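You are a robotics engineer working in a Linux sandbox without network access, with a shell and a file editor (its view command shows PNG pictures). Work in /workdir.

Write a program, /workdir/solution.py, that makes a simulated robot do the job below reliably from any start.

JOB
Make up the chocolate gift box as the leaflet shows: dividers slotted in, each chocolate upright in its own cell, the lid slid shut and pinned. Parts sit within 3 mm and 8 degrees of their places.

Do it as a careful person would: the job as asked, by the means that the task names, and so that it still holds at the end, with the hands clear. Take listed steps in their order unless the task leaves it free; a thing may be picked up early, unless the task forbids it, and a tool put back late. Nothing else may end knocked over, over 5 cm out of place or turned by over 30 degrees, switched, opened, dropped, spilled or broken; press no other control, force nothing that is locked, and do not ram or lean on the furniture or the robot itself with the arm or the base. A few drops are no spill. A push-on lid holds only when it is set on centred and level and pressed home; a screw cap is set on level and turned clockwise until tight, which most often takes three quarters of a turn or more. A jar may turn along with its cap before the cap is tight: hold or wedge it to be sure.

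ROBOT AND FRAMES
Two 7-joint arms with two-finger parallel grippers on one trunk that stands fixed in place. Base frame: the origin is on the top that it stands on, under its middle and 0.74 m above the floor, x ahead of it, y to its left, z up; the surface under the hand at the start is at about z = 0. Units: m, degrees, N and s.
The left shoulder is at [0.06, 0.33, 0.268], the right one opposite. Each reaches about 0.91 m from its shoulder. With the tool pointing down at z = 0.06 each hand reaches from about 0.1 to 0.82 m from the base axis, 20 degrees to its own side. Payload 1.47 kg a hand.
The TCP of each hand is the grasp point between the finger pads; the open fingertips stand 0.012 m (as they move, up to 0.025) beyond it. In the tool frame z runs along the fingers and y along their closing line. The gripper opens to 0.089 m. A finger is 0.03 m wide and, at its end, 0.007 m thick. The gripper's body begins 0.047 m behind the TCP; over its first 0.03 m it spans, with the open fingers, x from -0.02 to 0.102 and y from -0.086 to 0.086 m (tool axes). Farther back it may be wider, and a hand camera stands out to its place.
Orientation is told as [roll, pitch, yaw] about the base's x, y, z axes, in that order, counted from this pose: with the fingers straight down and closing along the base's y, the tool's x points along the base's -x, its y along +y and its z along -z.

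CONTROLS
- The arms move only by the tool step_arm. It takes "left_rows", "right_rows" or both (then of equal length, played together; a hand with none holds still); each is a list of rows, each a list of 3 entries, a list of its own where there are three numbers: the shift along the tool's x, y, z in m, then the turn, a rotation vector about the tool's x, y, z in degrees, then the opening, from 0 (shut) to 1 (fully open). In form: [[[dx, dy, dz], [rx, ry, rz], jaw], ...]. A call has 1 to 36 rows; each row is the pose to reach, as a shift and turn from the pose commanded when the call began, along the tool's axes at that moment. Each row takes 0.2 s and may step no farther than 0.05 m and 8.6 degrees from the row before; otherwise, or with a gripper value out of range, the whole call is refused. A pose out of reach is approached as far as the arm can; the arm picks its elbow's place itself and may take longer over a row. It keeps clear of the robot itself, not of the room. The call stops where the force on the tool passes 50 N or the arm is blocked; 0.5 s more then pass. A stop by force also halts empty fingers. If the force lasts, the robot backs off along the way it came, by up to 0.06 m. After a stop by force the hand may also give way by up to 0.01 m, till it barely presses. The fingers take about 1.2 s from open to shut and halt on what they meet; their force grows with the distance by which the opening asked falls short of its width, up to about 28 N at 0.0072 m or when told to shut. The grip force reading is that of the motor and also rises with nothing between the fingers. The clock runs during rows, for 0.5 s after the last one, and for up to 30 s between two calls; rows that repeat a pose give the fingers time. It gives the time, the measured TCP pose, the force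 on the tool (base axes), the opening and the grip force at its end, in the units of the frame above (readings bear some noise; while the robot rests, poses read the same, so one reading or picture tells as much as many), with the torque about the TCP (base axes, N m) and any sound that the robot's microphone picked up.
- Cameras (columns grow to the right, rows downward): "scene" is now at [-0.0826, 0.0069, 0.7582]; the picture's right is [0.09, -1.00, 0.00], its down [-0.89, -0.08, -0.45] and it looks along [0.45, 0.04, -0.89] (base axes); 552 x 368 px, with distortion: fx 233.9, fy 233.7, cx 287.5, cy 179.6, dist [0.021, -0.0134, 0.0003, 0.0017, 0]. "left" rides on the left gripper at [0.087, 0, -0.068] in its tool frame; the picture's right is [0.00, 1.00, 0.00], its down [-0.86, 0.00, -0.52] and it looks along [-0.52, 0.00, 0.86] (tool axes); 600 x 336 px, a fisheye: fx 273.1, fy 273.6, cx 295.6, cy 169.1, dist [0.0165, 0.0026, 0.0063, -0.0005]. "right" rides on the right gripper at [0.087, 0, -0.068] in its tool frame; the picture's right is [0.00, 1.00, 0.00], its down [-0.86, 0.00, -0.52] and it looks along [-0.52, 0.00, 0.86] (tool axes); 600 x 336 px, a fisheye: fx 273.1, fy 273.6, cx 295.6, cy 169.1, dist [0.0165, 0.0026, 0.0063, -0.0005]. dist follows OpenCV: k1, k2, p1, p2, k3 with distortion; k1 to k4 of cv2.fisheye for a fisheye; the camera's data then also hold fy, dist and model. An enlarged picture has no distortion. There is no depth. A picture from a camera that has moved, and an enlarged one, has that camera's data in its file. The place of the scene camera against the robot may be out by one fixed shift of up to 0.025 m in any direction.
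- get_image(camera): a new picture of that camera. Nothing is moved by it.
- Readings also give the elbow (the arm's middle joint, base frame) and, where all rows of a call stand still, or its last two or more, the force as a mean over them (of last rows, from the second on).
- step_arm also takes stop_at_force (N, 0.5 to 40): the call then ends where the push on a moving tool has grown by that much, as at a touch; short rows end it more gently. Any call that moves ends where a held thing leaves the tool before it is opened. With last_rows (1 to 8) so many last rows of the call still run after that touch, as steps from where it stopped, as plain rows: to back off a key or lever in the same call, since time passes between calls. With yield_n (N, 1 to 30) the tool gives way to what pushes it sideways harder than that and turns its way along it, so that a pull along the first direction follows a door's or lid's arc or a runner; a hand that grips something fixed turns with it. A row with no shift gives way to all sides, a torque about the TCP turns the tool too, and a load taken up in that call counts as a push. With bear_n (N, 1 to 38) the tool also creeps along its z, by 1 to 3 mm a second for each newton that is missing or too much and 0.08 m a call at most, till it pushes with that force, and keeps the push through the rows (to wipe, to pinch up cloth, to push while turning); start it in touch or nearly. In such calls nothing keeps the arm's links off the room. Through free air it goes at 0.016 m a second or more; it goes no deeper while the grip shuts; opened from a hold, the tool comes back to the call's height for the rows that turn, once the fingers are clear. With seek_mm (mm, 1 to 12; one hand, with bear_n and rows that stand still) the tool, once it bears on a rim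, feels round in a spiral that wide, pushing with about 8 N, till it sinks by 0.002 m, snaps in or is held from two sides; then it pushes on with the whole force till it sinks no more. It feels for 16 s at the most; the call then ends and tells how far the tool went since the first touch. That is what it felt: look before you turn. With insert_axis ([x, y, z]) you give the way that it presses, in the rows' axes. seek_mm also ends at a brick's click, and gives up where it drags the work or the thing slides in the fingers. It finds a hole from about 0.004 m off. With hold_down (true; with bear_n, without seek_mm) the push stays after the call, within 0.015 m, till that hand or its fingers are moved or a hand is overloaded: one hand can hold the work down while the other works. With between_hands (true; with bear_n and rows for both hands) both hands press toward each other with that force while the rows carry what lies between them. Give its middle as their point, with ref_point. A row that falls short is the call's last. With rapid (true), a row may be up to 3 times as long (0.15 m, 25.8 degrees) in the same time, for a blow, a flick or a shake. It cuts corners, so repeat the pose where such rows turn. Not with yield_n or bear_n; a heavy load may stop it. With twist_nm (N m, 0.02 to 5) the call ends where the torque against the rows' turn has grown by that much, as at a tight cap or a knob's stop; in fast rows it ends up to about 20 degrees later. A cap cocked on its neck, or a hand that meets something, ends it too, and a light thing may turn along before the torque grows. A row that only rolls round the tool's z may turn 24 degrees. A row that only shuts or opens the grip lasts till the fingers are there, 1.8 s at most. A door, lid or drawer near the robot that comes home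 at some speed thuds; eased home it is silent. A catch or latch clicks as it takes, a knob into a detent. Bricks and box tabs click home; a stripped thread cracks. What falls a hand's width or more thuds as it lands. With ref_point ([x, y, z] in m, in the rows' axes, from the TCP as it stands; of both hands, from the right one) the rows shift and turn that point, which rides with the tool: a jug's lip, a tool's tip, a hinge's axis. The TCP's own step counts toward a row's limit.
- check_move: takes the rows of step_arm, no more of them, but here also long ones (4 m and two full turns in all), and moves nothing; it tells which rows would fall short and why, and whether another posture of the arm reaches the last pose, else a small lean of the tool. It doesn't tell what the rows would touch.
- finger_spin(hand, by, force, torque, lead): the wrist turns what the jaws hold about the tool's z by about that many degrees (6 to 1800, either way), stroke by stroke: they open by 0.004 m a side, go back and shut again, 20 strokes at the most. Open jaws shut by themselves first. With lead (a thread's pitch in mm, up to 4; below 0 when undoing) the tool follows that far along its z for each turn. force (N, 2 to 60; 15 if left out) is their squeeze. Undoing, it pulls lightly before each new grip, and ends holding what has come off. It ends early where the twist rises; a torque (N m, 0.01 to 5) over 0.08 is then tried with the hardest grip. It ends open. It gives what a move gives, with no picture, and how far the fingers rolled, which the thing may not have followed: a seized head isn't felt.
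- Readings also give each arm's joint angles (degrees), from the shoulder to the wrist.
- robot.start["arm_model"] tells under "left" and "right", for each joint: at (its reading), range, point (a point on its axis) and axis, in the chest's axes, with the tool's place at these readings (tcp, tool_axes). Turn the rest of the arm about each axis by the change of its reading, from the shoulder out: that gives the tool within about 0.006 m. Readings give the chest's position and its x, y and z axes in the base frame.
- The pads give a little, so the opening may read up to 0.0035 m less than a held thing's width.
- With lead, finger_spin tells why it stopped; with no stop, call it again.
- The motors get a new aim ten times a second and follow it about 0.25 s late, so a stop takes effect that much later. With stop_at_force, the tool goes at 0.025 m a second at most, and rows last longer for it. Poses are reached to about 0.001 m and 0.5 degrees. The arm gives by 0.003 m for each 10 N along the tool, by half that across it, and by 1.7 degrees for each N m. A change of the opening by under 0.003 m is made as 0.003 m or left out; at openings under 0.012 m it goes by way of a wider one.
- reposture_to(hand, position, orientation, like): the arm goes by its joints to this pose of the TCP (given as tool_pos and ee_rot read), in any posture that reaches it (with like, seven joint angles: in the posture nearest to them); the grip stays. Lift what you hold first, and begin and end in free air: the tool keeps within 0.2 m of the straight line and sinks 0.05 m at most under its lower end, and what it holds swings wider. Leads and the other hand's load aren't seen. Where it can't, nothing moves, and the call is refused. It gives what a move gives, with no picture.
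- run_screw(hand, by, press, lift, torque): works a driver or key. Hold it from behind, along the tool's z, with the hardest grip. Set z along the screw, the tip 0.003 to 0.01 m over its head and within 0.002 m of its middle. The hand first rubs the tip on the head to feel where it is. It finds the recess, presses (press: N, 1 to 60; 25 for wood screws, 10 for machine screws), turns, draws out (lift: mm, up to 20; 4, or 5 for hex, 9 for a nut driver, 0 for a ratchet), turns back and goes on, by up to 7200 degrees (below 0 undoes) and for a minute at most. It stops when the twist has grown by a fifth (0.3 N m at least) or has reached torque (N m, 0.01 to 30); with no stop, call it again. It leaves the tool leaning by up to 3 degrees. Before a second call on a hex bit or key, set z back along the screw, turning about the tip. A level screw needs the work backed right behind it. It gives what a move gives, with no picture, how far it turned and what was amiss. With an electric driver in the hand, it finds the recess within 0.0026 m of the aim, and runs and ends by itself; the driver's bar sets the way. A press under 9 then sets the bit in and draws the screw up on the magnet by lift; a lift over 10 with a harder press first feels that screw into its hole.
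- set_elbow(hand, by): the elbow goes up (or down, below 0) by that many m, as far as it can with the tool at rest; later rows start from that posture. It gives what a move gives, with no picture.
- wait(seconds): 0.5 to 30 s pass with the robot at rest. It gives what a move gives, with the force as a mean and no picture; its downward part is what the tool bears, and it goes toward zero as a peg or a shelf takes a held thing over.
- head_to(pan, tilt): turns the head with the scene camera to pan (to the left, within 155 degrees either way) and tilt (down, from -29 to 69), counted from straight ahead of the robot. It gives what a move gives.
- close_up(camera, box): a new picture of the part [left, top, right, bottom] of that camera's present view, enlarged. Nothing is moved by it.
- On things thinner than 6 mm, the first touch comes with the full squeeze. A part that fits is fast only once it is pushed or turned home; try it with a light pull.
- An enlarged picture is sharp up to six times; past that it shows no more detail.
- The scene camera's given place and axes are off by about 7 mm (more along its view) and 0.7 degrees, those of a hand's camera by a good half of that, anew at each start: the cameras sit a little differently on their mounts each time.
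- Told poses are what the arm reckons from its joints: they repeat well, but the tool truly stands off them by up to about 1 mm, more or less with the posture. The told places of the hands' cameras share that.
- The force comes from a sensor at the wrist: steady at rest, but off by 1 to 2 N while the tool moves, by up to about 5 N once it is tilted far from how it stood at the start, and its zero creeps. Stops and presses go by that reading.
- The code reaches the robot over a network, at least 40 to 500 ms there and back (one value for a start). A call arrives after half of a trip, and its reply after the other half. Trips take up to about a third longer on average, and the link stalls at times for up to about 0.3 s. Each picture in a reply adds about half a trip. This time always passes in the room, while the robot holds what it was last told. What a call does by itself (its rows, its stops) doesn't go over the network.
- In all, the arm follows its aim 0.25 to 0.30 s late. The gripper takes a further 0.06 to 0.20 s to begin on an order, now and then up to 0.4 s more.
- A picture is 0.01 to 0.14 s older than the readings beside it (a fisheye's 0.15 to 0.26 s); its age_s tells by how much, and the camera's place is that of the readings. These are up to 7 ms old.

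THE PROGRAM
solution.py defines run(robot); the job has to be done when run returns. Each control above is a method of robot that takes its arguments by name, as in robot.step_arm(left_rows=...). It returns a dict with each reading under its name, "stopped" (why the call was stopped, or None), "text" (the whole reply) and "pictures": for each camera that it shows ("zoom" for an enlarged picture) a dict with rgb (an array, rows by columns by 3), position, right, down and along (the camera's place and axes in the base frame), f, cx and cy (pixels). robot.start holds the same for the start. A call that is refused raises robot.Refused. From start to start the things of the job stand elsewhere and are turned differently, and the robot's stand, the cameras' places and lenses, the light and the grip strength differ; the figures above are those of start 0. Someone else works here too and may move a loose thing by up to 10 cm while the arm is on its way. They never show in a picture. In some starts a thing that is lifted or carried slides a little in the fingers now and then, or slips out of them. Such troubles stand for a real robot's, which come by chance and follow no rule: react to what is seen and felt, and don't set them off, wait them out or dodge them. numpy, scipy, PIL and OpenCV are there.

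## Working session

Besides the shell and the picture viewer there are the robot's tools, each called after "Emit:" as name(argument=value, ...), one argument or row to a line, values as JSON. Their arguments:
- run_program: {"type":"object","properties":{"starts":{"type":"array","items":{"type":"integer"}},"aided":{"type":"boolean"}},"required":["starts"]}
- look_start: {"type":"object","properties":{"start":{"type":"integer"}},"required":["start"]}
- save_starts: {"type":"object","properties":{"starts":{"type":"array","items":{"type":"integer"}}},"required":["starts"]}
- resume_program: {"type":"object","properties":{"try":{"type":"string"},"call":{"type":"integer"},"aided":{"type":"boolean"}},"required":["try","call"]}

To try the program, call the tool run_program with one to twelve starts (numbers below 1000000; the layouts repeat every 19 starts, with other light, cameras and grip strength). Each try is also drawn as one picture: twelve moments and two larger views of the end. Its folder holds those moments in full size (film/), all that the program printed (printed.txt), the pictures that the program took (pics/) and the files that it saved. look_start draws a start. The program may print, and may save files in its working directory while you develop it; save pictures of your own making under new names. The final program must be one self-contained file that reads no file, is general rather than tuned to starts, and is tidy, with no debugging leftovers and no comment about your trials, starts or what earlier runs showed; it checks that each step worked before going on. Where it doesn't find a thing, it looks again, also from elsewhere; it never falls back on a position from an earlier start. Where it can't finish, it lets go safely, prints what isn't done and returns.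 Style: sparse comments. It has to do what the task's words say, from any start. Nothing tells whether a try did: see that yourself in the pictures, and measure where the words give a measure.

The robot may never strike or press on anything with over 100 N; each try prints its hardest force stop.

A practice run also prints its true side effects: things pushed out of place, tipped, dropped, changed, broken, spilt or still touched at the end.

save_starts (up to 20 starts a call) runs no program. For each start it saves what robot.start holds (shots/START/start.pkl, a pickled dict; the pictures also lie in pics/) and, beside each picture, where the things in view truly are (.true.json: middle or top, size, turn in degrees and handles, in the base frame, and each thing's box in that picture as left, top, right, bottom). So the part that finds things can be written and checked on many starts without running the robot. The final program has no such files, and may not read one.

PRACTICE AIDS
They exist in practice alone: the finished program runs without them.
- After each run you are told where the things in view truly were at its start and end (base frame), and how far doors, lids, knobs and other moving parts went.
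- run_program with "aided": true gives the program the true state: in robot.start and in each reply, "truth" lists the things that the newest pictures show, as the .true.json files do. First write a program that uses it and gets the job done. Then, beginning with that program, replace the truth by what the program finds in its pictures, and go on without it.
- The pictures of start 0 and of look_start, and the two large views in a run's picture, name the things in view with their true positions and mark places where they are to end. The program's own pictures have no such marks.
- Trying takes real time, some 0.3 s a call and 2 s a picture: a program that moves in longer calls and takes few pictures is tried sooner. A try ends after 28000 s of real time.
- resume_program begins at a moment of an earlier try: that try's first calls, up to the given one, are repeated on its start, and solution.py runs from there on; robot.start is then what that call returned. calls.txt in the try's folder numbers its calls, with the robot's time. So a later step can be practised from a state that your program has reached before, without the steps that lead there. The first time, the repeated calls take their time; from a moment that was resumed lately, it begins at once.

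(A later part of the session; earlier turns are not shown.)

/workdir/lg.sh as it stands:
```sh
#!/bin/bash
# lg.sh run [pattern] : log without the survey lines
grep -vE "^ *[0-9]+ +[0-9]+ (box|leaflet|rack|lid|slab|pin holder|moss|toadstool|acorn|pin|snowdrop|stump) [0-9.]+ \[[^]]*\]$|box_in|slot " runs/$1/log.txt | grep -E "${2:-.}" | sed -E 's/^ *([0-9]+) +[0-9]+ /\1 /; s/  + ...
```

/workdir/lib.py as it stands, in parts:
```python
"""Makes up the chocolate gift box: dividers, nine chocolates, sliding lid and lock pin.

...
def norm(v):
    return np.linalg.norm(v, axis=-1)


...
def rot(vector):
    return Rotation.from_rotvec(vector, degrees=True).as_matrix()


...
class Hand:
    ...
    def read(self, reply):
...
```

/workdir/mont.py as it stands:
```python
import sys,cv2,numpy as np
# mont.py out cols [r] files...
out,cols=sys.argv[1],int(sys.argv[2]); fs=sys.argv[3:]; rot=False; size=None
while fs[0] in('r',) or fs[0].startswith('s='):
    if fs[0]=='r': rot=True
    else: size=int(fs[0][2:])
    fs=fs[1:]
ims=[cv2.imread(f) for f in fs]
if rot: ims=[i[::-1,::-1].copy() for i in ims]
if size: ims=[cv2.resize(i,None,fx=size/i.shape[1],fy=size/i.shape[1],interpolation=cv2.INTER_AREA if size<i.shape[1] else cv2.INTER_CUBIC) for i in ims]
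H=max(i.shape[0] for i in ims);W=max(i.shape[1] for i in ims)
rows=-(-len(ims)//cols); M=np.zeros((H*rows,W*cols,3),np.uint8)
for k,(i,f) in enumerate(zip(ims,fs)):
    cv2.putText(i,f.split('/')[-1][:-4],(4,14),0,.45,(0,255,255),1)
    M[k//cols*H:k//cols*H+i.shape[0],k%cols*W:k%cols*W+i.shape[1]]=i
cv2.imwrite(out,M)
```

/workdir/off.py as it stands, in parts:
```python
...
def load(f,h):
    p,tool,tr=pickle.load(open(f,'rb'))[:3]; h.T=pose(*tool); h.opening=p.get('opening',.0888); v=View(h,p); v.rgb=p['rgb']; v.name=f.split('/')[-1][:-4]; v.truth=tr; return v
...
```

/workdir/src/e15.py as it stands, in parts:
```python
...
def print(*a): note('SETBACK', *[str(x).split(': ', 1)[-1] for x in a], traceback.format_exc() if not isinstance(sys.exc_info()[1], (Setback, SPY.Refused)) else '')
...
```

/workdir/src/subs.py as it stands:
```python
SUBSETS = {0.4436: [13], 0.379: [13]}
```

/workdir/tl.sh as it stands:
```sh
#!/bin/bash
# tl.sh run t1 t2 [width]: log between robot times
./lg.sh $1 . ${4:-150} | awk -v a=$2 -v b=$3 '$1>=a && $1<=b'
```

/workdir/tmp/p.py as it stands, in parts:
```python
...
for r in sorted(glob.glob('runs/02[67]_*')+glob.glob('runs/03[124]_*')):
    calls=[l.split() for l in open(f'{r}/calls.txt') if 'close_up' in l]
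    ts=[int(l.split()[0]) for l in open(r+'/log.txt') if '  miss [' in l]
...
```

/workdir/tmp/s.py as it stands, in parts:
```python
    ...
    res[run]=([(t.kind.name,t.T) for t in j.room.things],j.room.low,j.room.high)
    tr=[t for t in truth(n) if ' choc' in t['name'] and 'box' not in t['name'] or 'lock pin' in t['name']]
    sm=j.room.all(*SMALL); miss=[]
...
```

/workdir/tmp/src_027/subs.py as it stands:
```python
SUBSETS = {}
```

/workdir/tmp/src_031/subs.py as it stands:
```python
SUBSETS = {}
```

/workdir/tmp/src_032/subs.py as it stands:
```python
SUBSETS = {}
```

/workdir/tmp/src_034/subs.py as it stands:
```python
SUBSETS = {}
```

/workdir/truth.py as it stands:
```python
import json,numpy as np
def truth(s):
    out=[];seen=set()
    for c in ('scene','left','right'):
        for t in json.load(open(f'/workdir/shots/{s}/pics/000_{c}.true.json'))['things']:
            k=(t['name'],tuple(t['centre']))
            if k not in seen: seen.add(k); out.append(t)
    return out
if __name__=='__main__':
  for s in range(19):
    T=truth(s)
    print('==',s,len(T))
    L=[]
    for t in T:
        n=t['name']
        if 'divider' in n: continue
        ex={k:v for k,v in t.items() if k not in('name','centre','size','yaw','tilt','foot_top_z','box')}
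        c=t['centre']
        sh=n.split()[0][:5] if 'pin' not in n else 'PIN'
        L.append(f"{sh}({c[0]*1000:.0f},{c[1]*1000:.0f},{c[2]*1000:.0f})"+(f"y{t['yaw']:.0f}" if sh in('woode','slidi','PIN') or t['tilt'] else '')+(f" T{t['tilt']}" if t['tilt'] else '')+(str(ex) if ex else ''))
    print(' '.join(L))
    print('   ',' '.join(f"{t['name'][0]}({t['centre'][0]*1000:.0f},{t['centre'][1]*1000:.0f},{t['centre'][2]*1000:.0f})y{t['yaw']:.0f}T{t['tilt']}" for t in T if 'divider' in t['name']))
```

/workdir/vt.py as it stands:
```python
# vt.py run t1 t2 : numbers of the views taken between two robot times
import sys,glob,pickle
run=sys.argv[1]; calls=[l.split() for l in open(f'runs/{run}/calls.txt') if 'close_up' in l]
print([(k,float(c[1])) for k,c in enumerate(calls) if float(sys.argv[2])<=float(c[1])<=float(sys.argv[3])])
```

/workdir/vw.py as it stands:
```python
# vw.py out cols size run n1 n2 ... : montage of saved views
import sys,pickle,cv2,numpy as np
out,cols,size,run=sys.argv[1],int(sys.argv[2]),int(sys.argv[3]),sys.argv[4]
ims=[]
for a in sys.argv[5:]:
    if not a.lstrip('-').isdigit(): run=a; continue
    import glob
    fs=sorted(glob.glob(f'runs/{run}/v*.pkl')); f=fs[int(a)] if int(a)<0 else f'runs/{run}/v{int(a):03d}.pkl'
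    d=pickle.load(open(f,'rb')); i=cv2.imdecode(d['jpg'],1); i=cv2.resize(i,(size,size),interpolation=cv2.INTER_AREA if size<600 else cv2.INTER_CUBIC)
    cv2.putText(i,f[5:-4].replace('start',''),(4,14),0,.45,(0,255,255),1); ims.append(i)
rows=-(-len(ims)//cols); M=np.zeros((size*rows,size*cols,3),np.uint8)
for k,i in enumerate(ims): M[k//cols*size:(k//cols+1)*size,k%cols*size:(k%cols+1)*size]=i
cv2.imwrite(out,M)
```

```bash
cd /workdir; for r in runs/035_*; do echo "== $r"; ./lg.sh ${r#runs/} 'SETBACK|among|STRAY|STROKE|CRASH| end |Error|FALLEN' 100 | sed 's/SETBACK //' | head -32 | awk '/among/{printf "%s ",$3; next}{print}'; done
```

```text
== runs/035_start0
278 DROPPED. 
0.76 338 STRAY pin [-68.02 4.72 49.05] 90
426 DROPPED. 
0.79 482 STRAY pin [-44.77 -28.29 49.02] 90
572 DROPPED. 
0.54 624 STRAY pin [11.44 61.55 49.37] 90
745 end [1] [0, 1]
== runs/035_start19
508 DROPPED. 
0.91 621 STRAY toadstool [ 55.45 -48.8 18.81] 149
0.91 691 STRAY toadstool [ 55.42 -48.83 18.93] 149
717 STROKE [ 3.7 32.07 -0.01] 3.0 [ 1.2 -0.9 0.4] -3.84575516590141
0.81 745 STRAY toadstool [ 41.52 -49.61 17.95] 95
769 STROKE [ 4.96 18.2 -0.02] 3.2 [ 0.9 -1.5 0.7] -0.6583122829225962
0.86 796 STRAY toadstool [ 40.98 -45.63 17.88] 95
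819 STROKE [ 1.01 17.53 0.01] 3.4 [ 1.3 -1.1 1.2] -0.3602729241248617
0.86 847 STRAY toadstool [ 42.09 -45.73 17.36] 95
872 STROKE [ 1.07 18.64 -0. ] 4.0 [ 1. -1.3 0.9] 0.20019037661759415
0.86 900 STRAY toadstool [ 42.66 -46.08 17.61] 95
924 STROKE [ 1.4 19.22 -0.01] 3.5 [ 1.3 -1.1 1. ] 0.05118882122906454
926 the toadstool cannot be got out of the box. 
0.85 1037 STRAY toadstool [ 41.82 -46.29 17.45] 95
1061 STROKE [ 1.64 18.39 -0.01] 3.7 [ 0.7 -1.3 3.7] -0.063885926705462
0.86 1089 STRAY toadstool [ 41.17 -46.27 17.76] 94
1112 STROKE [ 1.64 17.74 0. ] 3.3 [ 1.3 -1.2 1. ] -0.332580511490127
0.84 1140 STRAY toadstool [ 39.94 -46.34 17.23] 94
1164 STROKE [ 1.74 16.51 -0.01] 4.1 [ 1.4 -1.6 0.8] 0.13868845634134458
0.85 1191 STRAY toadstool [ 40.35 -45.96 17.55] 95
1216 STROKE [ 1.35 16.91 0. ] 3.6 [ 0.5 -2.5 3.1] -0.2854641550704695
0.82 == runs/035_start25
575 DROPPED. 
0.61 677 STRAY snowdrop [-23.84 15.34 39.33] 0
821 DROPPED. 
0.87 922 STRAY moss [-2.66 -6.98 18.99] 110
0.85 984 STRAY moss [-2.61 -6.96 18.85] 110
1007 STROKE [ 5.29 -26.5 0.03] 4.0 [ 1. -1.1 1.9] -1.2491294647422948
0.93 1030 STRAY moss [10.82 -2.68 19.01] 88
1146 FALLEN [ 460.29 -470.39 10.29] roll -0 share 0.93
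1233 the moss slipped out of the fingers. 
1344 end [8] [0, 1, 2, 3, 4, 5, 6, 7, 8]
== runs/035_start27
460 DROPPED. 
0.69 560 STRAY snowdrop [-20.38 -22.45 35.43] 122
726 DROPPED. 
0.6 828 STRAY stump [34.35 33.25 33.74] 55
949 end [6] [0, 1, 2, 3, 4, 5, 6]
== runs/035_start31
251 the long divider is not where it should be. 
364 FALLEN [ 440.9 -409.98 9.97] roll 0 share 0.83
504 the short divider slipped out of the fingers. 
662 FALLEN [ 335.01 -317.63 1.43] roll -91 share 0.87
896 no snowdrop is to be seen. 
1003 DROPPED. 
0.66 1102 STRAY snowdrop [ 10.71 -24.27 39.23] 1
1238 DROPPED. 
0.82 1344 STRAY moss [-45.64 16.21 37.85] 38
1456 end [8] [0, 1, 2, 3, 4, 5, 6, 7, 8]
== runs/035_start34
487 DROPPED. 
0.71 599 STRAY toadstool [ 7.84 -3.58 17.61] 96
0.82 668 STRAY toadstool [ 7.58 -3.43 16.86] 96
691 STROKE [ 5.31 -15.39 0.06] 4.1 [0.2 0.3 0.1] -0.5113416781770824
0.78 716 STRAY toadstool [11.68 -3.39 17.28] 95
740 STROKE [ 4.79 -11.32 0.02] 3.5 [0. 0.4 0.4] -0.7679142878259173
0.78 767 STRAY toadstool [11.65 -3.72 17.14] 97
791 STROKE [ 5.13 -11.32 0.02] 3.7 [ 0.4 0.6 -0.5] -0.7401419044888446
0.77 815 STRAY toadstool [15.73 -3.27 17.49] 95
991 FALLEN [ 520.33 -405.4 10.01] roll 0 share 0.91
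1244 DROPPED. 
1418 end [6] [0, 1, 2, 3, 4, 5, 6]
== runs/035_start36
362 the short divider slipped out of the fingers. 
573 DROPPED. 
0.61 727 STRAY snowdrop [-7.84 6.19 18.93] 9
0.68 817 STRAY snowdrop [-8.31 6.27 19.16] 2
855 the snowdrop slipped out of the fingers. 
863 the right hand finds no free way. 
863 the right hand finds no free way. 
863 the right hand finds no free way. 
863 the right hand finds no free way. 
863 the right hand finds no free way. 
863 the right hand finds no free way. 
863 end [5] [0, 1, 3, 4]
== runs/035_start7
292 DROPPED. 
0.83 351 STRAY pin [-23.99 12.11 48.8 ] 90
446 DROPPED. 
0.76 506 STRAY pin [-47.93 -39.63 48.97] 90
642 DROPPED. 
0.72 708 STRAY pin [ 45.57 -41.58 46.31] 78
839 end [1] [0, 1]
```

```bash
cd /workdir && ./tl.sh 035_start36 720 865 | head -40; tail -8 runs/035_start36/calls.txt | cut -c1-260; grep -E "^ *1[23][0-9][0-9] +[0-9]+ (stump|LOOK)" runs/035_start34/log.txt
```

```text
727 refit box [ 0.16 0.01 0.25 -0.03 -0.04 -0.02] 0.9
727 among 0.61
727 STRAY snowdrop [-7.84 6.19 18.93] 9
727 true-est snowdrop [ 0.79 0.87 -0.01] tilt 0 9 
759 approach short divider left 180.0 -20.0 15.0 1.3 cost 22.0
765 grasp short divider 0.003 0.0031 25.1 [ 0.7 1.1 -0.4]
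778 stop step_arm 368 stopped in row 10 (left hand): touch
778 set down [399.6 459.58 10.38] tilt 0 drop 0.5
817 refit box [ 0.26 -0.04 0.13 -0.05 0.05 0.1 ] 0.91
817 among 0.68
817 STRAY snowdrop [-8.31 6.27 19.16] 2
817 true-est snowdrop [ 0.83 -0.33 -0.37] tilt 0 2 
847 approach snowdrop left 191.70700512183905 -30.0 12.0 2.0 cost 8.4
847 refit snowdrop [-0.03 0.26 -0.15 0.08 -0.31 -0. ] 0.81
847 true-est snowdrop [ 0.7 -0.11 -0.37] tilt 0 2 
854 grasp snowdrop 0.0284 0.0257 7.0 [0.6 0.9 0.7]
855 stop step_arm 400 stopped in row 3 (left hand): the held thing left the tool
855 SETBACK the snowdrop slipped out of the fingers. 
855 STEP snowdrop [47. 44.] 
863 SETBACK the right hand finds no free way. 
863 STEP snowdrop [47. 44.] 
863 SETBACK the right hand finds no free way. 
863 STEP snowdrop [47. 44.] 
863 SETBACK the right hand finds no free way. 
863 STEP snowdrop [47. 44.] 
863 SETBACK the right hand finds no free way. 
863 STEP snowdrop [47. 44.] 
863 SETBACK the right hand finds no free way. 
863 STEP snowdrop [47. 44.] 
863 SETBACK the right hand finds no free way. 
863 end [5] [0, 1, 3, 4]
397 848.5 s step_arm
398 851.5 s step_arm
399 853.5 s step_arm
400 854.7 s step_arm
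401 856.3 s step_arm
402 858.3 s reposture_to
403 861.6 s reposture_to
404 863.4 s step_arm
1272 1339 stump 0.88 [201.  99.]
1315 1365 LOOK TWICE {'stump': -1}
1315 1375 stump 0.8 [199.  99.]
1315 1375 stump 0.67 [ 281. -117.]
1315 1375 stump 0.61 [ 311. -119.]
1315 1376 stump 0.6 [ 341. -115.]
1315 1376 stump 0.66 [ 371. -111.]
1315 1376 stump 0.61 [ 401. -109.]
```

```bash
cd /workdir && ls runs/035_start36/film | tail -4; python3 vt.py 035_start19 790 797; python3 vt.py 035_start34 760 768; ./lg.sh 035_start19 'SETBACK|STRAY|FALLEN' 80 | tail -14
```

```text
08_440s.png
09_544s.png
10_765s.png
11_864s.png
[(76, 796.7)]
[(78, 761.4), (79, 767.7)]
1988 STRAY stump [ 0.01 -39.77 18.09] 94
2057 STRAY stump [ -0.02 -39.72 17.81] 95
2128 STRAY stump [ 0.02 -39.71 17.8 ] 95
2335 FALLEN [280.02 579.92 10.01] roll 0 share 0.90
2454 FALLEN [307.06 401.04 40.86] roll 97 share 0.53
2454 SETBACK the short divider is nowhere to be seen. 
2531 SETBACK the left hand finds no free way. 
2638 STRAY stump [-57.02 -52.01 37.78] 68
2705 STRAY stump [-57.29 -54.35 35.94] 73
2755 STRAY stump [-57.51 -52.27 37.35] 67
2971 FALLEN [479.6 540.57 9.74] roll -0 share 0.88
3090 FALLEN [431.63 365.73 44.58] roll -85 share 0.29
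3090 SETBACK the short divider is nowhere to be seen. 
3198 FALLEN [279.36 580.03 9.92] roll -0 share 0.90
```

```bash
cd /workdir && grep -E "^ *1[23][0-9][0-9] +[0-9]+ (box|lid)" runs/035_start34/log.txt | head -6; grep -E "REFUSED" runs/035_start36/log.txt | tail -3 | cut -c1-400;  grep -cE "REFUSED" runs/035_start36/log.txt; ./tl.sh 035_start19 2128 2540 | grep -v refit | head -30; python3 mont.py tmp/m.png 2 runs/035_start36/film/10_765s.png runs/035_start36/film/11_864s.png
```

```text
1272 1333 box 0.87 [344. -33.  97.]
1272 1337 lid 1.15 [ 392.   -222.05  -93.  ]
1315 1367 box 0.67 [342.92 -15.92  96.  ]
1315 1372 lid 1.12 [ 393.05 -221.    -94.  ]
1334 1389 box_in 0.89 [0.65 0.3  0.78 0.33]
 651  722 REFUSED reposture_to it found no way there; nothing moved right [-0.02 -0.44  0.24] [-86.04 -58.58   0.   158.24 -20.42 103.9  138.2 ]
 656  723 REFUSED reposture_to it found no way there; nothing moved right [-0.02 -0.44  0.24] [-86.04 -58.58   0.   158.24 -20.42 103.9  138.2 ]
 657  724 REFUSED reposture_to it found no way there; nothing moved right [-0.02 -0.44  0.24] [-86.04 -58.58   0.   158.24 -20.42 103.9  138.2 ]
3
2128 among 0.65
2128 STRAY stump [ 0.02 -39.71 17.8 ] 95
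2128 true-est stump [-0.21 0.2 0.22] tilt 94 95 
2148 approach stump left 181.76401117560172 -15.0 5.0 5.0 cost 7.0
2148 true-est stump [0.6 0.46 0.22] tilt 94 95 
2155 grasp stump 0.029 0.0281 16.1 [ 1. -0.2 1.6]
2168 set down [220.46 20.18 17.72] tilt 130 drop 0.5
2172 STEP short divider [-23.5 0. ] 
2265 LOOK TWICE {'snowdrop': 1, 'stump': -1}
2298 stray [0.74, 0.49, 0.21, 0.12]
2335 stray [0.9, 0.63, 0.53, 0.38]
2335 FALLEN [280.02 579.92 10.01] roll 0 share 0.90
2335 true-est short divider [ 0.98 0.08 -0.01] tilt 0 0 dyaw 0.3
2347 approach short divider left 180.0 0.0 -15.0 1.3 cost -1.3
2354 grasp short divider 0.003 0.0027 25.4 [ 1.1 -0.5 1.7]
2360 true-est short divider [ 1. -0.51 -1.03] tilt 0 0 dyaw 0.2
2360 rel [ 0.95 0.08 62.19 0.25 0.02 0.07]
2363 true-est short divider [ 0.44 -0.52 -0.35] tilt 0 0 dyaw 0.2
2363 rel [ 0.16 0.23 47.41 0.16 0.01 0.06]
2370 stop step_arm 985 stopped in row 18 (left hand): touch
2370 down 0 left 32.2
2370 true-est short divider [ 1.95 -0.15 -1.48] tilt 0 0 dyaw 0.1
2370 rel [ 0.84 0.16 32.54 0.33 0.09 0.19]
2381 stop step_arm 988 stopped in row 25 (left hand): touch
2381 down 1 left 1.5
2399 CHECK short divider [-0. 0.08 0.39 0.24 -0. -0.05]
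2399 true-est short divider [-0.06 -0.42 -0.28] tilt 0 0 dyaw 0.1
2399 STEP short divider [23.5 0. ] 
2417 stray [0.6, 0.37, 0.49, 0.36]
2454 stray [0.46, 0.42, 0.53, 0.47]
```

View /workdir/tmp/m.png

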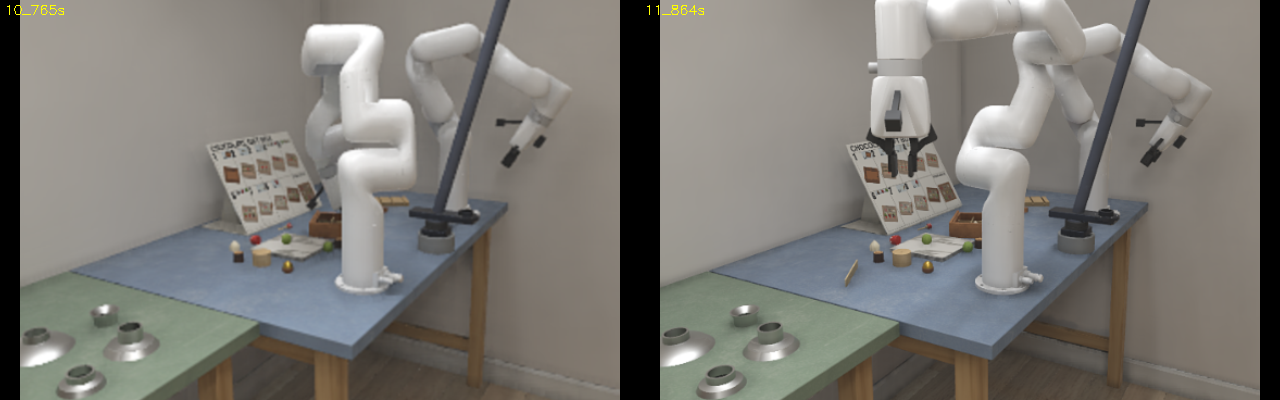

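```bash
cd /workdir && awk '$2>685 && $2<735' runs/035_start36/calls.txt | awk '{printf "%s:%s ",$2,$4}'; echo; ./tl.sh 035_start36 660 728 250; python3 vt.py 035_start36 680 760; python3 - <<'EOF'
from off import *
import subprocess
for k in range(40,75):
    d=pickle.load(open(f'runs/035_start36/v{k:03d}.pkl','rb'))
    if 'box_views' in d['tag'] or 'find_box' in d['tag']: print(k,d['side'],d['q'],d['tool'][:3,3],d['tag'][-50:])
EOF
```

```text
686.5:reposture_to 688.6:reposture_to 689.9:wait 690.2:close_up 694.2:reposture_to 698.1:reposture_to 704.1:reposture_to 707.0:reposture_to 708.3:wait 708.6:close_up 714.6:reposture_to 715.9:wait 716.2:close_up 719.0:reposture_to 720.2:wait 720.5:close_up 726.0:reposture_to 727.2:wait 727.5:close_up 
670 LOOK TWICE {'snowdrop': -1, 'stump': 3}
727 refit box [ 0.16 0.01 0.25 -0.03 -0.04 -0.02] 0.9
727 among 0.61
727 STRAY snowdrop [-7.84 6.19 18.93] 9
727 true-est snowdrop [ 0.79 0.87 -0.01] tilt 0 9 
[(76, 690.2), (77, 708.6), (78, 716.2), (79, 720.5), (80, 727.5)]
45 right [ 50.8 -41.    0.3 165.5  -7.5  24.9  12.1] [ 0.29 -0.05  0.22] et_ready with_either_hand find_box look picture_of
46 left [ 42.1   1.4   8.3 132.5  15.   43.1 -80.2] [ 0.33 -0.04  0.14] _step add settle measure box_views look picture_of
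47 left [ 46.    1.8  10.4 121.6 -11.7  62.2 122.2] [ 0.34 -0.02  0.19] _step add settle measure box_views look picture_of
52 right [ 45.2 -11.8   2.  148.8   5.3  32.6 -17.1] [ 0.33 -0.03  0.14] _step add settle measure box_views look picture_of
53 right [ 37.9   0.2  12.1 130.8  -5.3  59.3 157.8] [ 0.33 -0.04  0.14] _step add settle measure box_views look picture_of
58 left [ 44.7   1.4   9.6 130.1 -12.8  54.  122.5] [0.33 0.01 0.14] _step add settle measure box_views look picture_of
59 left [ 44.6  -7.    3.  132.7  14.2  51.9 -81. ] [ 0.32 -0.01  0.19] _step add settle measure box_views look picture_of
```

```bash
cd /workdir && python3 - <<'EOF'
from off import *
for k in range(74,82):
    d=pickle.load(open(f'runs/035_start36/v{k:03d}.pkl','rb'))
    print(k,d['side'],d['q'],d['tool'][:3,3],d['tag'][-50:])
EOF
awk '$2>725 && $2<767' runs/035_start36/calls.txt | awk '{printf "%s:%s ",$2,$4}'; echo; awk '$2>640 && $2<675' runs/035_start36/calls.txt | awk '{printf "%s:%s ",$2,$4}';  grep -E "^ *6[0-9][0-9] +[0-9]+ (stump)" runs/035_start36/log.txt; python3 vt.py 035_start36 575 675
```

```text
74 right [-143.2  -50.1  -33.5  158.4   -2.2   88.5 -130.7] [-0.08 -0.39  0.19] _down_on with_either_hand <lambda> look picture_of
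75 right [-153.9  -30.5   -3.5  150.7   10.    88.8 -159.3] [-0.09 -0.44  0.19] _down_on with_either_hand <lambda> look picture_of
76 left [  29.    -2.     4.4  123.6   33.1   69.  -116.8] [0.35 0.01 0.22] et_ready with_either_hand find_box look picture_of
77 left [ 44.7  -1.5   5.1 134.3  15.3  44.4 -80.7] [ 0.32 -0.03  0.15] nd <lambda> stray_in_box box_views look picture_of
78 left [ 42.7  -1.3  13.3 123.8 -11.   62.6 121.6] [ 0.33 -0.01  0.19] nd <lambda> stray_in_box box_views look picture_of
79 left [ 43.4  -3.8  12.5 138.2 -10.6  37.6  48.9] [ 0.32 -0.03  0.15] nd <lambda> stray_in_box box_views look picture_of
80 left [  45.     7.4    7.1  120.7    3.5   62.3 -159.9] [ 0.32 -0.02  0.15] nd <lambda> stray_in_box box_views look picture_of
81 left [ 44.9  -1.4   5.  134.2  15.2  44.5 -80.7] [ 0.32 -0.03  0.15] nd <lambda> stray_in_box box_views look picture_of
726.0:reposture_to 727.2:wait 727.5:close_up 742.2:reposture_to 744.5:reposture_to 746.7:step_arm 751.2:step_arm 754.2:reposture_to 757.2:reposture_to 757.4:check_move 758.7:wait 759.9:step_arm 762.7:step_arm 764.6:step_arm 766.4:step_arm 
640.1:close_up 642.4:reposture_to 643.7:wait 644.0:close_up 646.2:reposture_to 647.4:wait 647.7:close_up 649.3:reposture_to 651.4:reposture_to 655.9:reposture_to 657.4:reposture_to 658.9:reposture_to 664.8:reposture_to 666.1:wait 666.4:close_up 668.3:reposture_to 669.6:wait 669.8:close_up  670  760 stump 0.89 [414. 340.]
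 670  761 stump 0.57 [240. 114.]
[(63, 581.2), (64, 584.7), (65, 594.2), (66, 598.7), (67, 618.2), (68, 622.5), (69, 626.2), (70, 636.0), (71, 640.1), (72, 644.0), (73, 647.7), (74, 666.4), (75, 669.8)]
```

```bash
cd /workdir && grep -E "^ *[0-9]+ +[0-9]+ (stump|snowdrop|acorn|moss|pin|toadstool) [0-9.]+ \[ *(-[0-9]+|[0-9])\. " runs/0{26,27,31,32,34,35}_*/log.txt | sed -E 's/runs.//; s/.log.txt: */ /; s/ +/ /g' | head -20; grep -h "LOOK TWICE" runs/0{31,32,34,35}_*/log.txt | cut -c22- | sort | uniq -c | sort -rn | head -30; grep -hc "leaflet" runs/0{31,32,34,35}_*/log.txt | paste -sd+ | bc; python3 vw.py tmp/m.png 3 420 035_start36 63 74 75
```

```text
026_start42 39 68 pin 0.45 [ 4. 201.]
026_start42 99 233 pin 0.47 [ 8. 199.]
026_start42 163 376 pin 0.47 [ 8. 199.]
026_start42 211 434 pin 0.44 [ 6. 199.]
026_start42 1077 1386 pin 0.45 [ 9. 201.]
026_start42 1384 1646 pin 0.43 [ 8. 199.]
026_start42 1736 1918 pin 0.46 [ 8. 201.]
026_start42 1844 2011 pin 0.5 [ 9. 201.]
026_start42 1939 2102 pin 0.45 [ 8. 199.]
026_start42 2144 2270 pin 0.5 [ 9. 201.]
027_start61 33 42 pin 0.45 [ 8. 196.]
027_start61 189 416 pin 0.44 [ 6. 200.]
027_start61 1361 1775 pin 0.4 [ 8. 198.]
027_start61 1620 1989 pin 0.42 [ 8. 198.]
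027_start80 33 49 pin 0.45 [ 8. 204.]
027_start80 1165 1570 pin 0.44 [ 8. 198.]
027_start80 1642 1998 pin 0.47 [ 8. 198.]
027_start80 1925 2204 pin 0.45 [ 8. 198.]
027_start98 882 1105 snowdrop 0.44 [-50. 670.]
031_start118 36 38 pin 0.46 [ 8. 199.]
     14 {'stump': -1}
      4 {'toadstool': -1}
      4 {'snowdrop': 1, 'stump': -1}
      3 {'snowdrop': 3}
      3 {'snowdrop': -1}
      2 {'snowdrop': 4}
      2 {'pin': 1, 'toadstool': -1}
      2 {'pin': 1, 'toadstool': -1, 'acorn': -1, 'stump': 1}
      2 {'acorn': -1}
      1 {'toadstool': -1, 'stump': -1}
      1 {'toadstool': -1, 'snowdrop': 2, 'acorn': -1, 'stump': 1}
      1 {'stump': 5}
      1 {'stump': 4}
      1 {'snowdrop': 5}
      1 {'snowdrop': 5, 'stump': 1}
      1 {'snowdrop': 5, 'stump': -1}
      1 {'snowdrop': 2, 'stump': 2}
      1 {'snowdrop': 1}
      1 {'snowdrop': 1, 'stump': 3}
      1 {'snowdrop': -1, 'stump': 3}
      1 {'pin': -1, 'acorn': 1}
      1 {'moss': -1}
      1 {'moss': -1, 'snowdrop': 1}bash: bc: command not found
```

View /workdir/tmp/m.png

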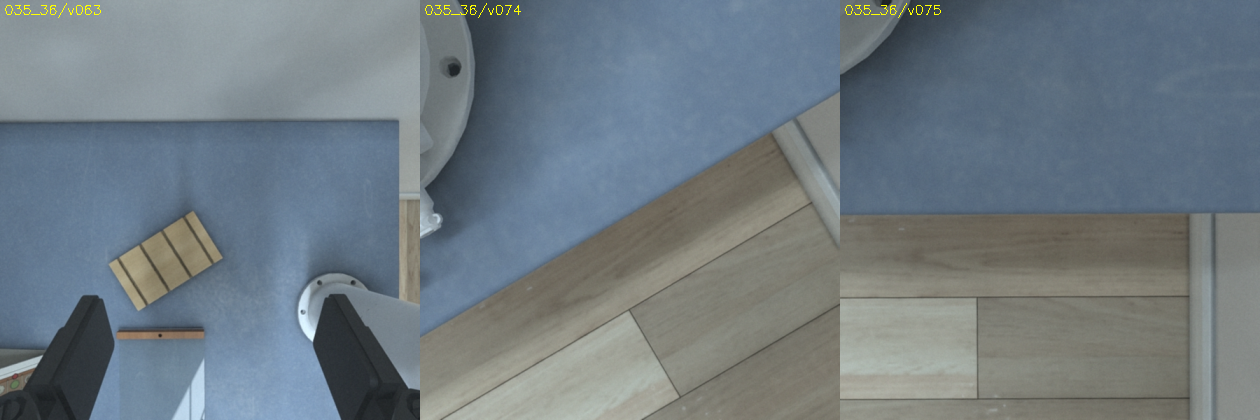

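```bash
cd /workdir && cat tmp/s.py | head -30; cat > tmp/q.py <<'EOF'
from off import *
import re
n=0
for r in sorted(glob.glob('runs/03[1245]_*')):
    L=open(r+'/log.txt').read().split('\n'); stocks=[]
    for l in L:
        m=re.match(r' *(\d+) +\d+ (box|leaflet|rack|lid|slab|pin holder|moss|toadstool|acorn|pin|snowdrop|stump) ([0-9.]+) \[(.*)\]$',l)
        if m:
            if m[2]=='box': stocks.append([])
            stocks[-1].append((m[2],float(m[3]),np.array(m[4].split(),float),int(m[1])))
    calls=[float(l.split()[1]) for l in open(f'{r}/calls.txt') if 'close_up' in l]
    for s in stocks[2:]:
        n+=1; t=s[0][3]; k=max(i for i,c in enumerate(calls) if c<t+1); tr=[]
        for j in (range(max(k-12,0),k+1) if t>230 else range(0,8)): tr+=pickle.load(open(f'{r}/v{j:03d}.pkl','rb'))['truth'] or []
        P=np.array([u['centre'][:2] for u in tr if ('chocolate' in u['name'] and 'box' not in u['name']) or 'lock pin' in u['name']])*1e3
        out=[]
        for name,sc,p,_ in s[6:]:
            if norm(P-p).min()>30:
                big=min([b for b in s[:6] if b[1]>.45],key=lambda b:norm(b[2][:2]-p)); loc=rot(-big[2][2]*Z)[:2,:2]@(p-big[2][:2])
                out.append(f'{name[:4]}{sc}({p[0]:.0f},{p[1]:.0f}){big[0]}[{loc[0]:.0f},{loc[1]:.0f}]')
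        if out: print(r[5:].replace('start',''),t,len(out),*out[:2])
print(n)
EOF
python3 tmp/q.py
```

```text
from off import *
runs=sorted(glob.glob('runs/026_*')+glob.glob('runs/021_*')+glob.glob('runs/019_*')+glob.glob('runs/018_*'))
runs=[r[5:] for r in runs][int(sys.argv[1])::2]
res={}
for run in runs:
    n=int(run.split('start')[1])%19
    try: j=world(run,4,7,n)
    except Exception as e: print(run,'ERR',e); continue
    res[run]=([(t.kind.name,t.T) for t in j.room.things],j.room.low,j.room.high)
    tr=[t for t in truth(n) if ' choc' in t['name'] and 'box' not in t['name'] or 'lock pin' in t['name']]
    sm=j.room.all(*SMALL); miss=[]
    for t in tr:
        kind=PIN if 'pin' in t['name'] else KINDS[t['name'].split()[0]]
        c=[u for u in sm if u.kind is kind and norm((u.T[:3,3]-t['centre'])[:2])<.03]
        if c: sm.remove(c[0])
        else: miss.append('%s(%.0f,%.0f)'%(kind.name,*(np.array(t['centre'])[:2]*1e3)))
    print(run[:3],n,' '.join('%s(%.0f,%.0f)'%(t.kind.name[:4],*mm(t.T)[:2]) for t in j.room.all(LEAFLET,SLAB,HOLDER)),'MISS',*miss,'EXTRA',*['%s(%.0f,%.0f)'%(u.kind.name,*mm(u.T)[:2]) for u in sm],flush=True)
pickle.dump(res,open(f'tmp/res{sys.argv[1]}.pkl','wb'))
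031_117 333 4 snow0.68(451,-148)lid[35,155] snow0.68(503,-240)rack[69,-114]
031_117 364 4 snow0.68(507,-238)rack[73,-117] snow0.66(455,-146)lid[31,159]
031_117 687 1 snow0.56(298,-336)rack[-5,99]
031_117 1422 1 snow0.51(297,-328)rack[3,99]
031_117 1731 1 snow0.52(299,-326)rack[5,97]Traceback (most recent call last):
  File "/workdir/tmp/q.py", line 10, in <module>
    stocks[-1].append((m[2],float(m[3]),np.array(m[4].split(),float),int(m[1])))
                                        ~~~~~~~~^^^^^^^^^^^^^^^^^^^^
ValueError: could not convert string to float: '-0.2]'
```

```bash
cd /workdir && sed -i 's/\\\[(\.\*)\\\]\$/\\[([^]]*)\\]$/' tmp/q.py && python3 tmp/q.py | tail -n +6 | cut -c1-110
```

```text
031_118 438 1 snow0.9(237,-445)rack[92,-39]
031_118 527 1 snow0.95(237,-445)rack[92,-39]
031_136 200 5 snow0.76(429,-193)rack[124,-45] snow0.73(405,-73)lid[-46,115]
031_136 235 5 snow0.74(431,-191)rack[126,-47] snow0.74(407,-75)lid[-42,119]
031_136 856 3 snow0.45(-50,-67)lid[-91,-337] snow0.43(-50,-97)lid[-61,-340]
031_136 886 1 stum0.44(-50,-191)lid[33,-348]
032_178 351 4 snow0.66(456,-266)lid[49,48] snow0.66(384,-182)lid[-56,13]
032_178 382 4 snow0.65(460,-264)lid[50,53] snow0.64(386,-184)lid[-53,16]
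032_178 969 3 snow0.45(-50,456)pin holder[-398,127] snow0.47(-50,486)pin holder[-398,157]
032_178 1290 4 stum0.46(-50,-376)rack[138,405] stum0.42(-50,-406)rack[109,410]
032_183 397 4 snow0.67(430,-329)lid[117,90] snow0.67(490,-233)lid[18,145]
032_183 425 5 snow0.65(434,-333)lid[122,94] snow0.65(496,-235)lid[21,151]
032_185 104 9 snow0.8(-42,-247)rack[-58,437] stum0.77(-42,-199)lid[-31,-441]
032_185 149 2 snow0.78(619,311)leaflet[101,234] snow0.57(589,307)slab[240,18]
032_185 217 9 snow0.81(-42,-247)rack[-57,437] stum0.77(-42,-201)lid[-29,-442]
032_185 260 3 snow0.76(617,309)leaflet[104,234] snow0.68(587,307)slab[238,19]
032_188 852 5 stum0.46(-50,-378)rack[232,314] snow0.46(-50,-408)rack[206,330]
032_188 1006 5 snow0.65(215,558)pin holder[-133,229] snow0.54(277,560)pin holder[-71,231]
032_188 1119 5 stum0.46(-50,-378)rack[232,314] stum0.46(-50,-408)rack[206,330]
035_19 995 3 snow0.46(276,574)pin holder[-72,144] snow0.45(334,574)pin holder[-14,144]
035_19 1388 1 snow0.45(335,574)pin holder[-13,144]
035_19 2265 1 snow0.44(336,572)pin holder[-12,143]
035_19 2599 1 snow0.43(425,534)pin holder[77,104]
035_19 2903 2 snow0.43(326,574)pin holder[-22,144] snow0.43(288,574)pin holder[-60,144]
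035_31 524 7 snow0.7(340,-320)lid[114,-0] snow0.73(370,-330)lid[123,30]
035_31 572 4 snow0.73(336,-318)lid[112,-4] snow0.71(386,-334)lid[126,47]
035_31 1267 1 snow0.45(-50,-376)rack[59,293]
035_31 1309 1 snow0.45(-50,-376)rack[53,294]
035_34 554 6 stum0.7(419,-101)box[-95,-66] stum0.73(389,-105)box[-95,-36]
035_34 884 5 stum0.45(-50,-373)rack[28,374] stum0.46(-50,-403)rack[-1,373]
035_34 1315 5 stum0.67(281,-117)box[-94,72] stum0.61(311,-119)box[-99,43]
035_36 598 3 stum0.44(-50,-380)rack[236,310] stum0.44(-50,-410)rack[211,326]
035_7 467 8 snow0.45(-50,-378)rack[143,406] stum0.46(-50,-408)rack[114,412]
187
```

```bash
cd /workdir && ./tl.sh 035_start19 2454 2830 | grep -v refit | cut -c1-150 | head -24; grep -E "^ *2(5[0-9][0-9]) +[0-9]+ (stump|snow)" runs/035_start19/log.txt | tail -8 | cut -c11- | tr '\n' ' '; python3 vt.py 035_start19 2460 2640
```

```text
2454 stray [0.46, 0.42, 0.53, 0.47]
2454 FALLEN [307.06 401.04 40.86] roll 97 share 0.53
2454 SETBACK the short divider is nowhere to be seen. 
2454 STEP short divider [23.5 0. ] 
2531 stray [0.39, 0.28, 0.5, 0.5]
2531 SETBACK the left hand finds no free way. 
2531 STEP short divider [23.5 0. ] 
2599 LOOK TWICE {'stump': -1}
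2638 among 0.45
2638 STRAY stump [-57.02 -52.01 37.78] 68
2638 true-est stump [-104.89 -105.42 -25.72] tilt 180 68 
2656 approach short divider left 180.0 0.0 0.0 1.3 cost 0.2
2662 grasp short divider 0.003 0.0027 25.3 [ 1.1 -0.6 1.3]
2676 set down [279.75 579.81 10.28] tilt 0 drop 0.2
2705 among 0.44
2705 STRAY stump [-57.29 -54.35 35.94] 73
2705 true-est stump [-102.73 -105.65 -24.11] tilt 180 73 
2728 STROKE [ 11.48 -33.42 -0.03] 0.0 [ 1.2 -0.5 1.1] -8.375779703635565
2755 among 0.44
2755 STRAY stump [-57.51 -52.27 37.35] 67
2755 true-est stump [-104.73 -105.9 -25.15] tilt 180 67 
2778 STROKE [ 9.41 -33.71 0.02] 0.0 [ 1.3 -0.2 0.7] -7.861101849241617
2806 among 0.42
2806 STEP short divider [-23.5 0. ] 
snowdrop 0.9 [215. -68.] stump 0.88 [291. 454.] snowdrop 0.88 [215. -70.] stump 0.88 [291. 454.] snowdrop 0.43 [425. 534.] [(220, 2469.7), (221, 2475.2), (222, 2484.1), (223, 2488.3), (224, 2496.8), (225, 2509.6), (226, 2517.8), (227, 2525.9), (228, 2531.7), (229, 2543.3), (230, 2548.0), (231, 2556.5), (232, 2560.8), (233, 2570.6), (234, 2580.5), (235, 2585.5), (236, 2594.8), (237, 2599.5), (238, 2611.3), (239, 2618.3), (240, 2625.9), (241, 2631.4), (242, 2638.3)]
```

```bash
cd /workdir && ls && wc -l src/*.py && cat build.sh subs.py clean.py ed.py
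```

```text
__pycache__
build.sh
choc.py
clean.py
dev.py
ed.py
lg.sh
lib.py
m1.py
m2.py
m3.py
m4.py
m5.py
m6.py
m7.py
m8.py
m9.py
mont.py
off.py
pics
runs
sb.sh
sheet.py
shots
solution.py
src
st.py
start0
subs.py
tl.sh
tmp
truth.py
vt.py
vw.py
   129 src/10_head.py
   150 src/15_shapes.py
    95 src/17_things.py
   195 src/20_arm.py
   201 src/30_vision.py
   132 src/35_round.py
    83 src/37_boards.py
   217 src/40_plan.py
   194 src/50_find.py
   260 src/60_handle.py
   571 src/70_job.py
    10 src/80_run.py
    30 src/base0.py
    39 src/dbg0.py
    27 src/e1.py
    23 src/e10.py
    28 src/e11.py
    25 src/e12.py
    19 src/e13.py
     3 src/e14.py
    25 src/e15.py
    39 src/e2.py
    32 src/e3.py
    17 src/e4.py
    27 src/e5.py
     8 src/e6.py
    13 src/e7.py
    20 src/e8.py
    14 src/e9.py
     1 src/subs.py
  2627 total
#!/bin/bash
# build.sh [exp.py ...]: concatenates the parts (and experiment overrides) into solution.py
cd /workdir; : > solution.py; first=1
for f in src/[0-9][0-9]_*.py "$@"; do [ $first = 1 ] || printf '\n\n' >> solution.py; first=0; cat $f >> solution.py; done
python3 -m py_compile solution.py && wc -l solution.py
cat src/[0-9][0-9]_*.py > lib.py
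# subs.py start:steps ... -> src/subs.py (which steps to run on which start) and build
import sys,pickle,os
d={round(pickle.load(open(f"shots/{a.split(':')[0]}/start.pkl",'rb'))['left_tool_pos'][0],4):eval('['+a.split(':')[1]+']') for a in sys.argv[1:]}
open('src/subs.py','w').write(f'SUBSETS = {d}\n'); os.system('./build.sh src/dbg0.py src/subs.py src/e9.py')
# clean.py: builds the final solution.py (no notes, no checks)
import ast,os
os.system('./build.sh >/dev/null')
s=open('solution.py').read().replace(' + MISPLACE()',''); lines=s.split('\n'); drop=set()
for n in ast.walk(ast.parse(s)):
    if isinstance(n,ast.Expr) and isinstance(n.value,ast.Call) and getattr(n.value.func,'id','') in('note','check'): drop|=set(range(n.lineno-1,n.end_lineno))
s='\n'.join(l for k,l in enumerate(lines) if k not in drop); compile(s,'solution.py','exec'); open('solution.py','w').write(s); print(s.count('\n'),'lines')
def sub(f,*pairs):
    f='/workdir/src/'+f; s=open(f).read()
    for a,b in zip(pairs[::2],pairs[1::2]):
        assert s.count(a)==1,(s.count(a),a); s=s.replace(a,b)
    open(f,'w').write(s)
def span(f,a,b,new):
    f='/workdir/src/'+f; s=open(f).read(); i=s.index(a); j=s.index(b,i) if b else len(s); open(f,'w').write(s[:i]+new+s[j:])
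```

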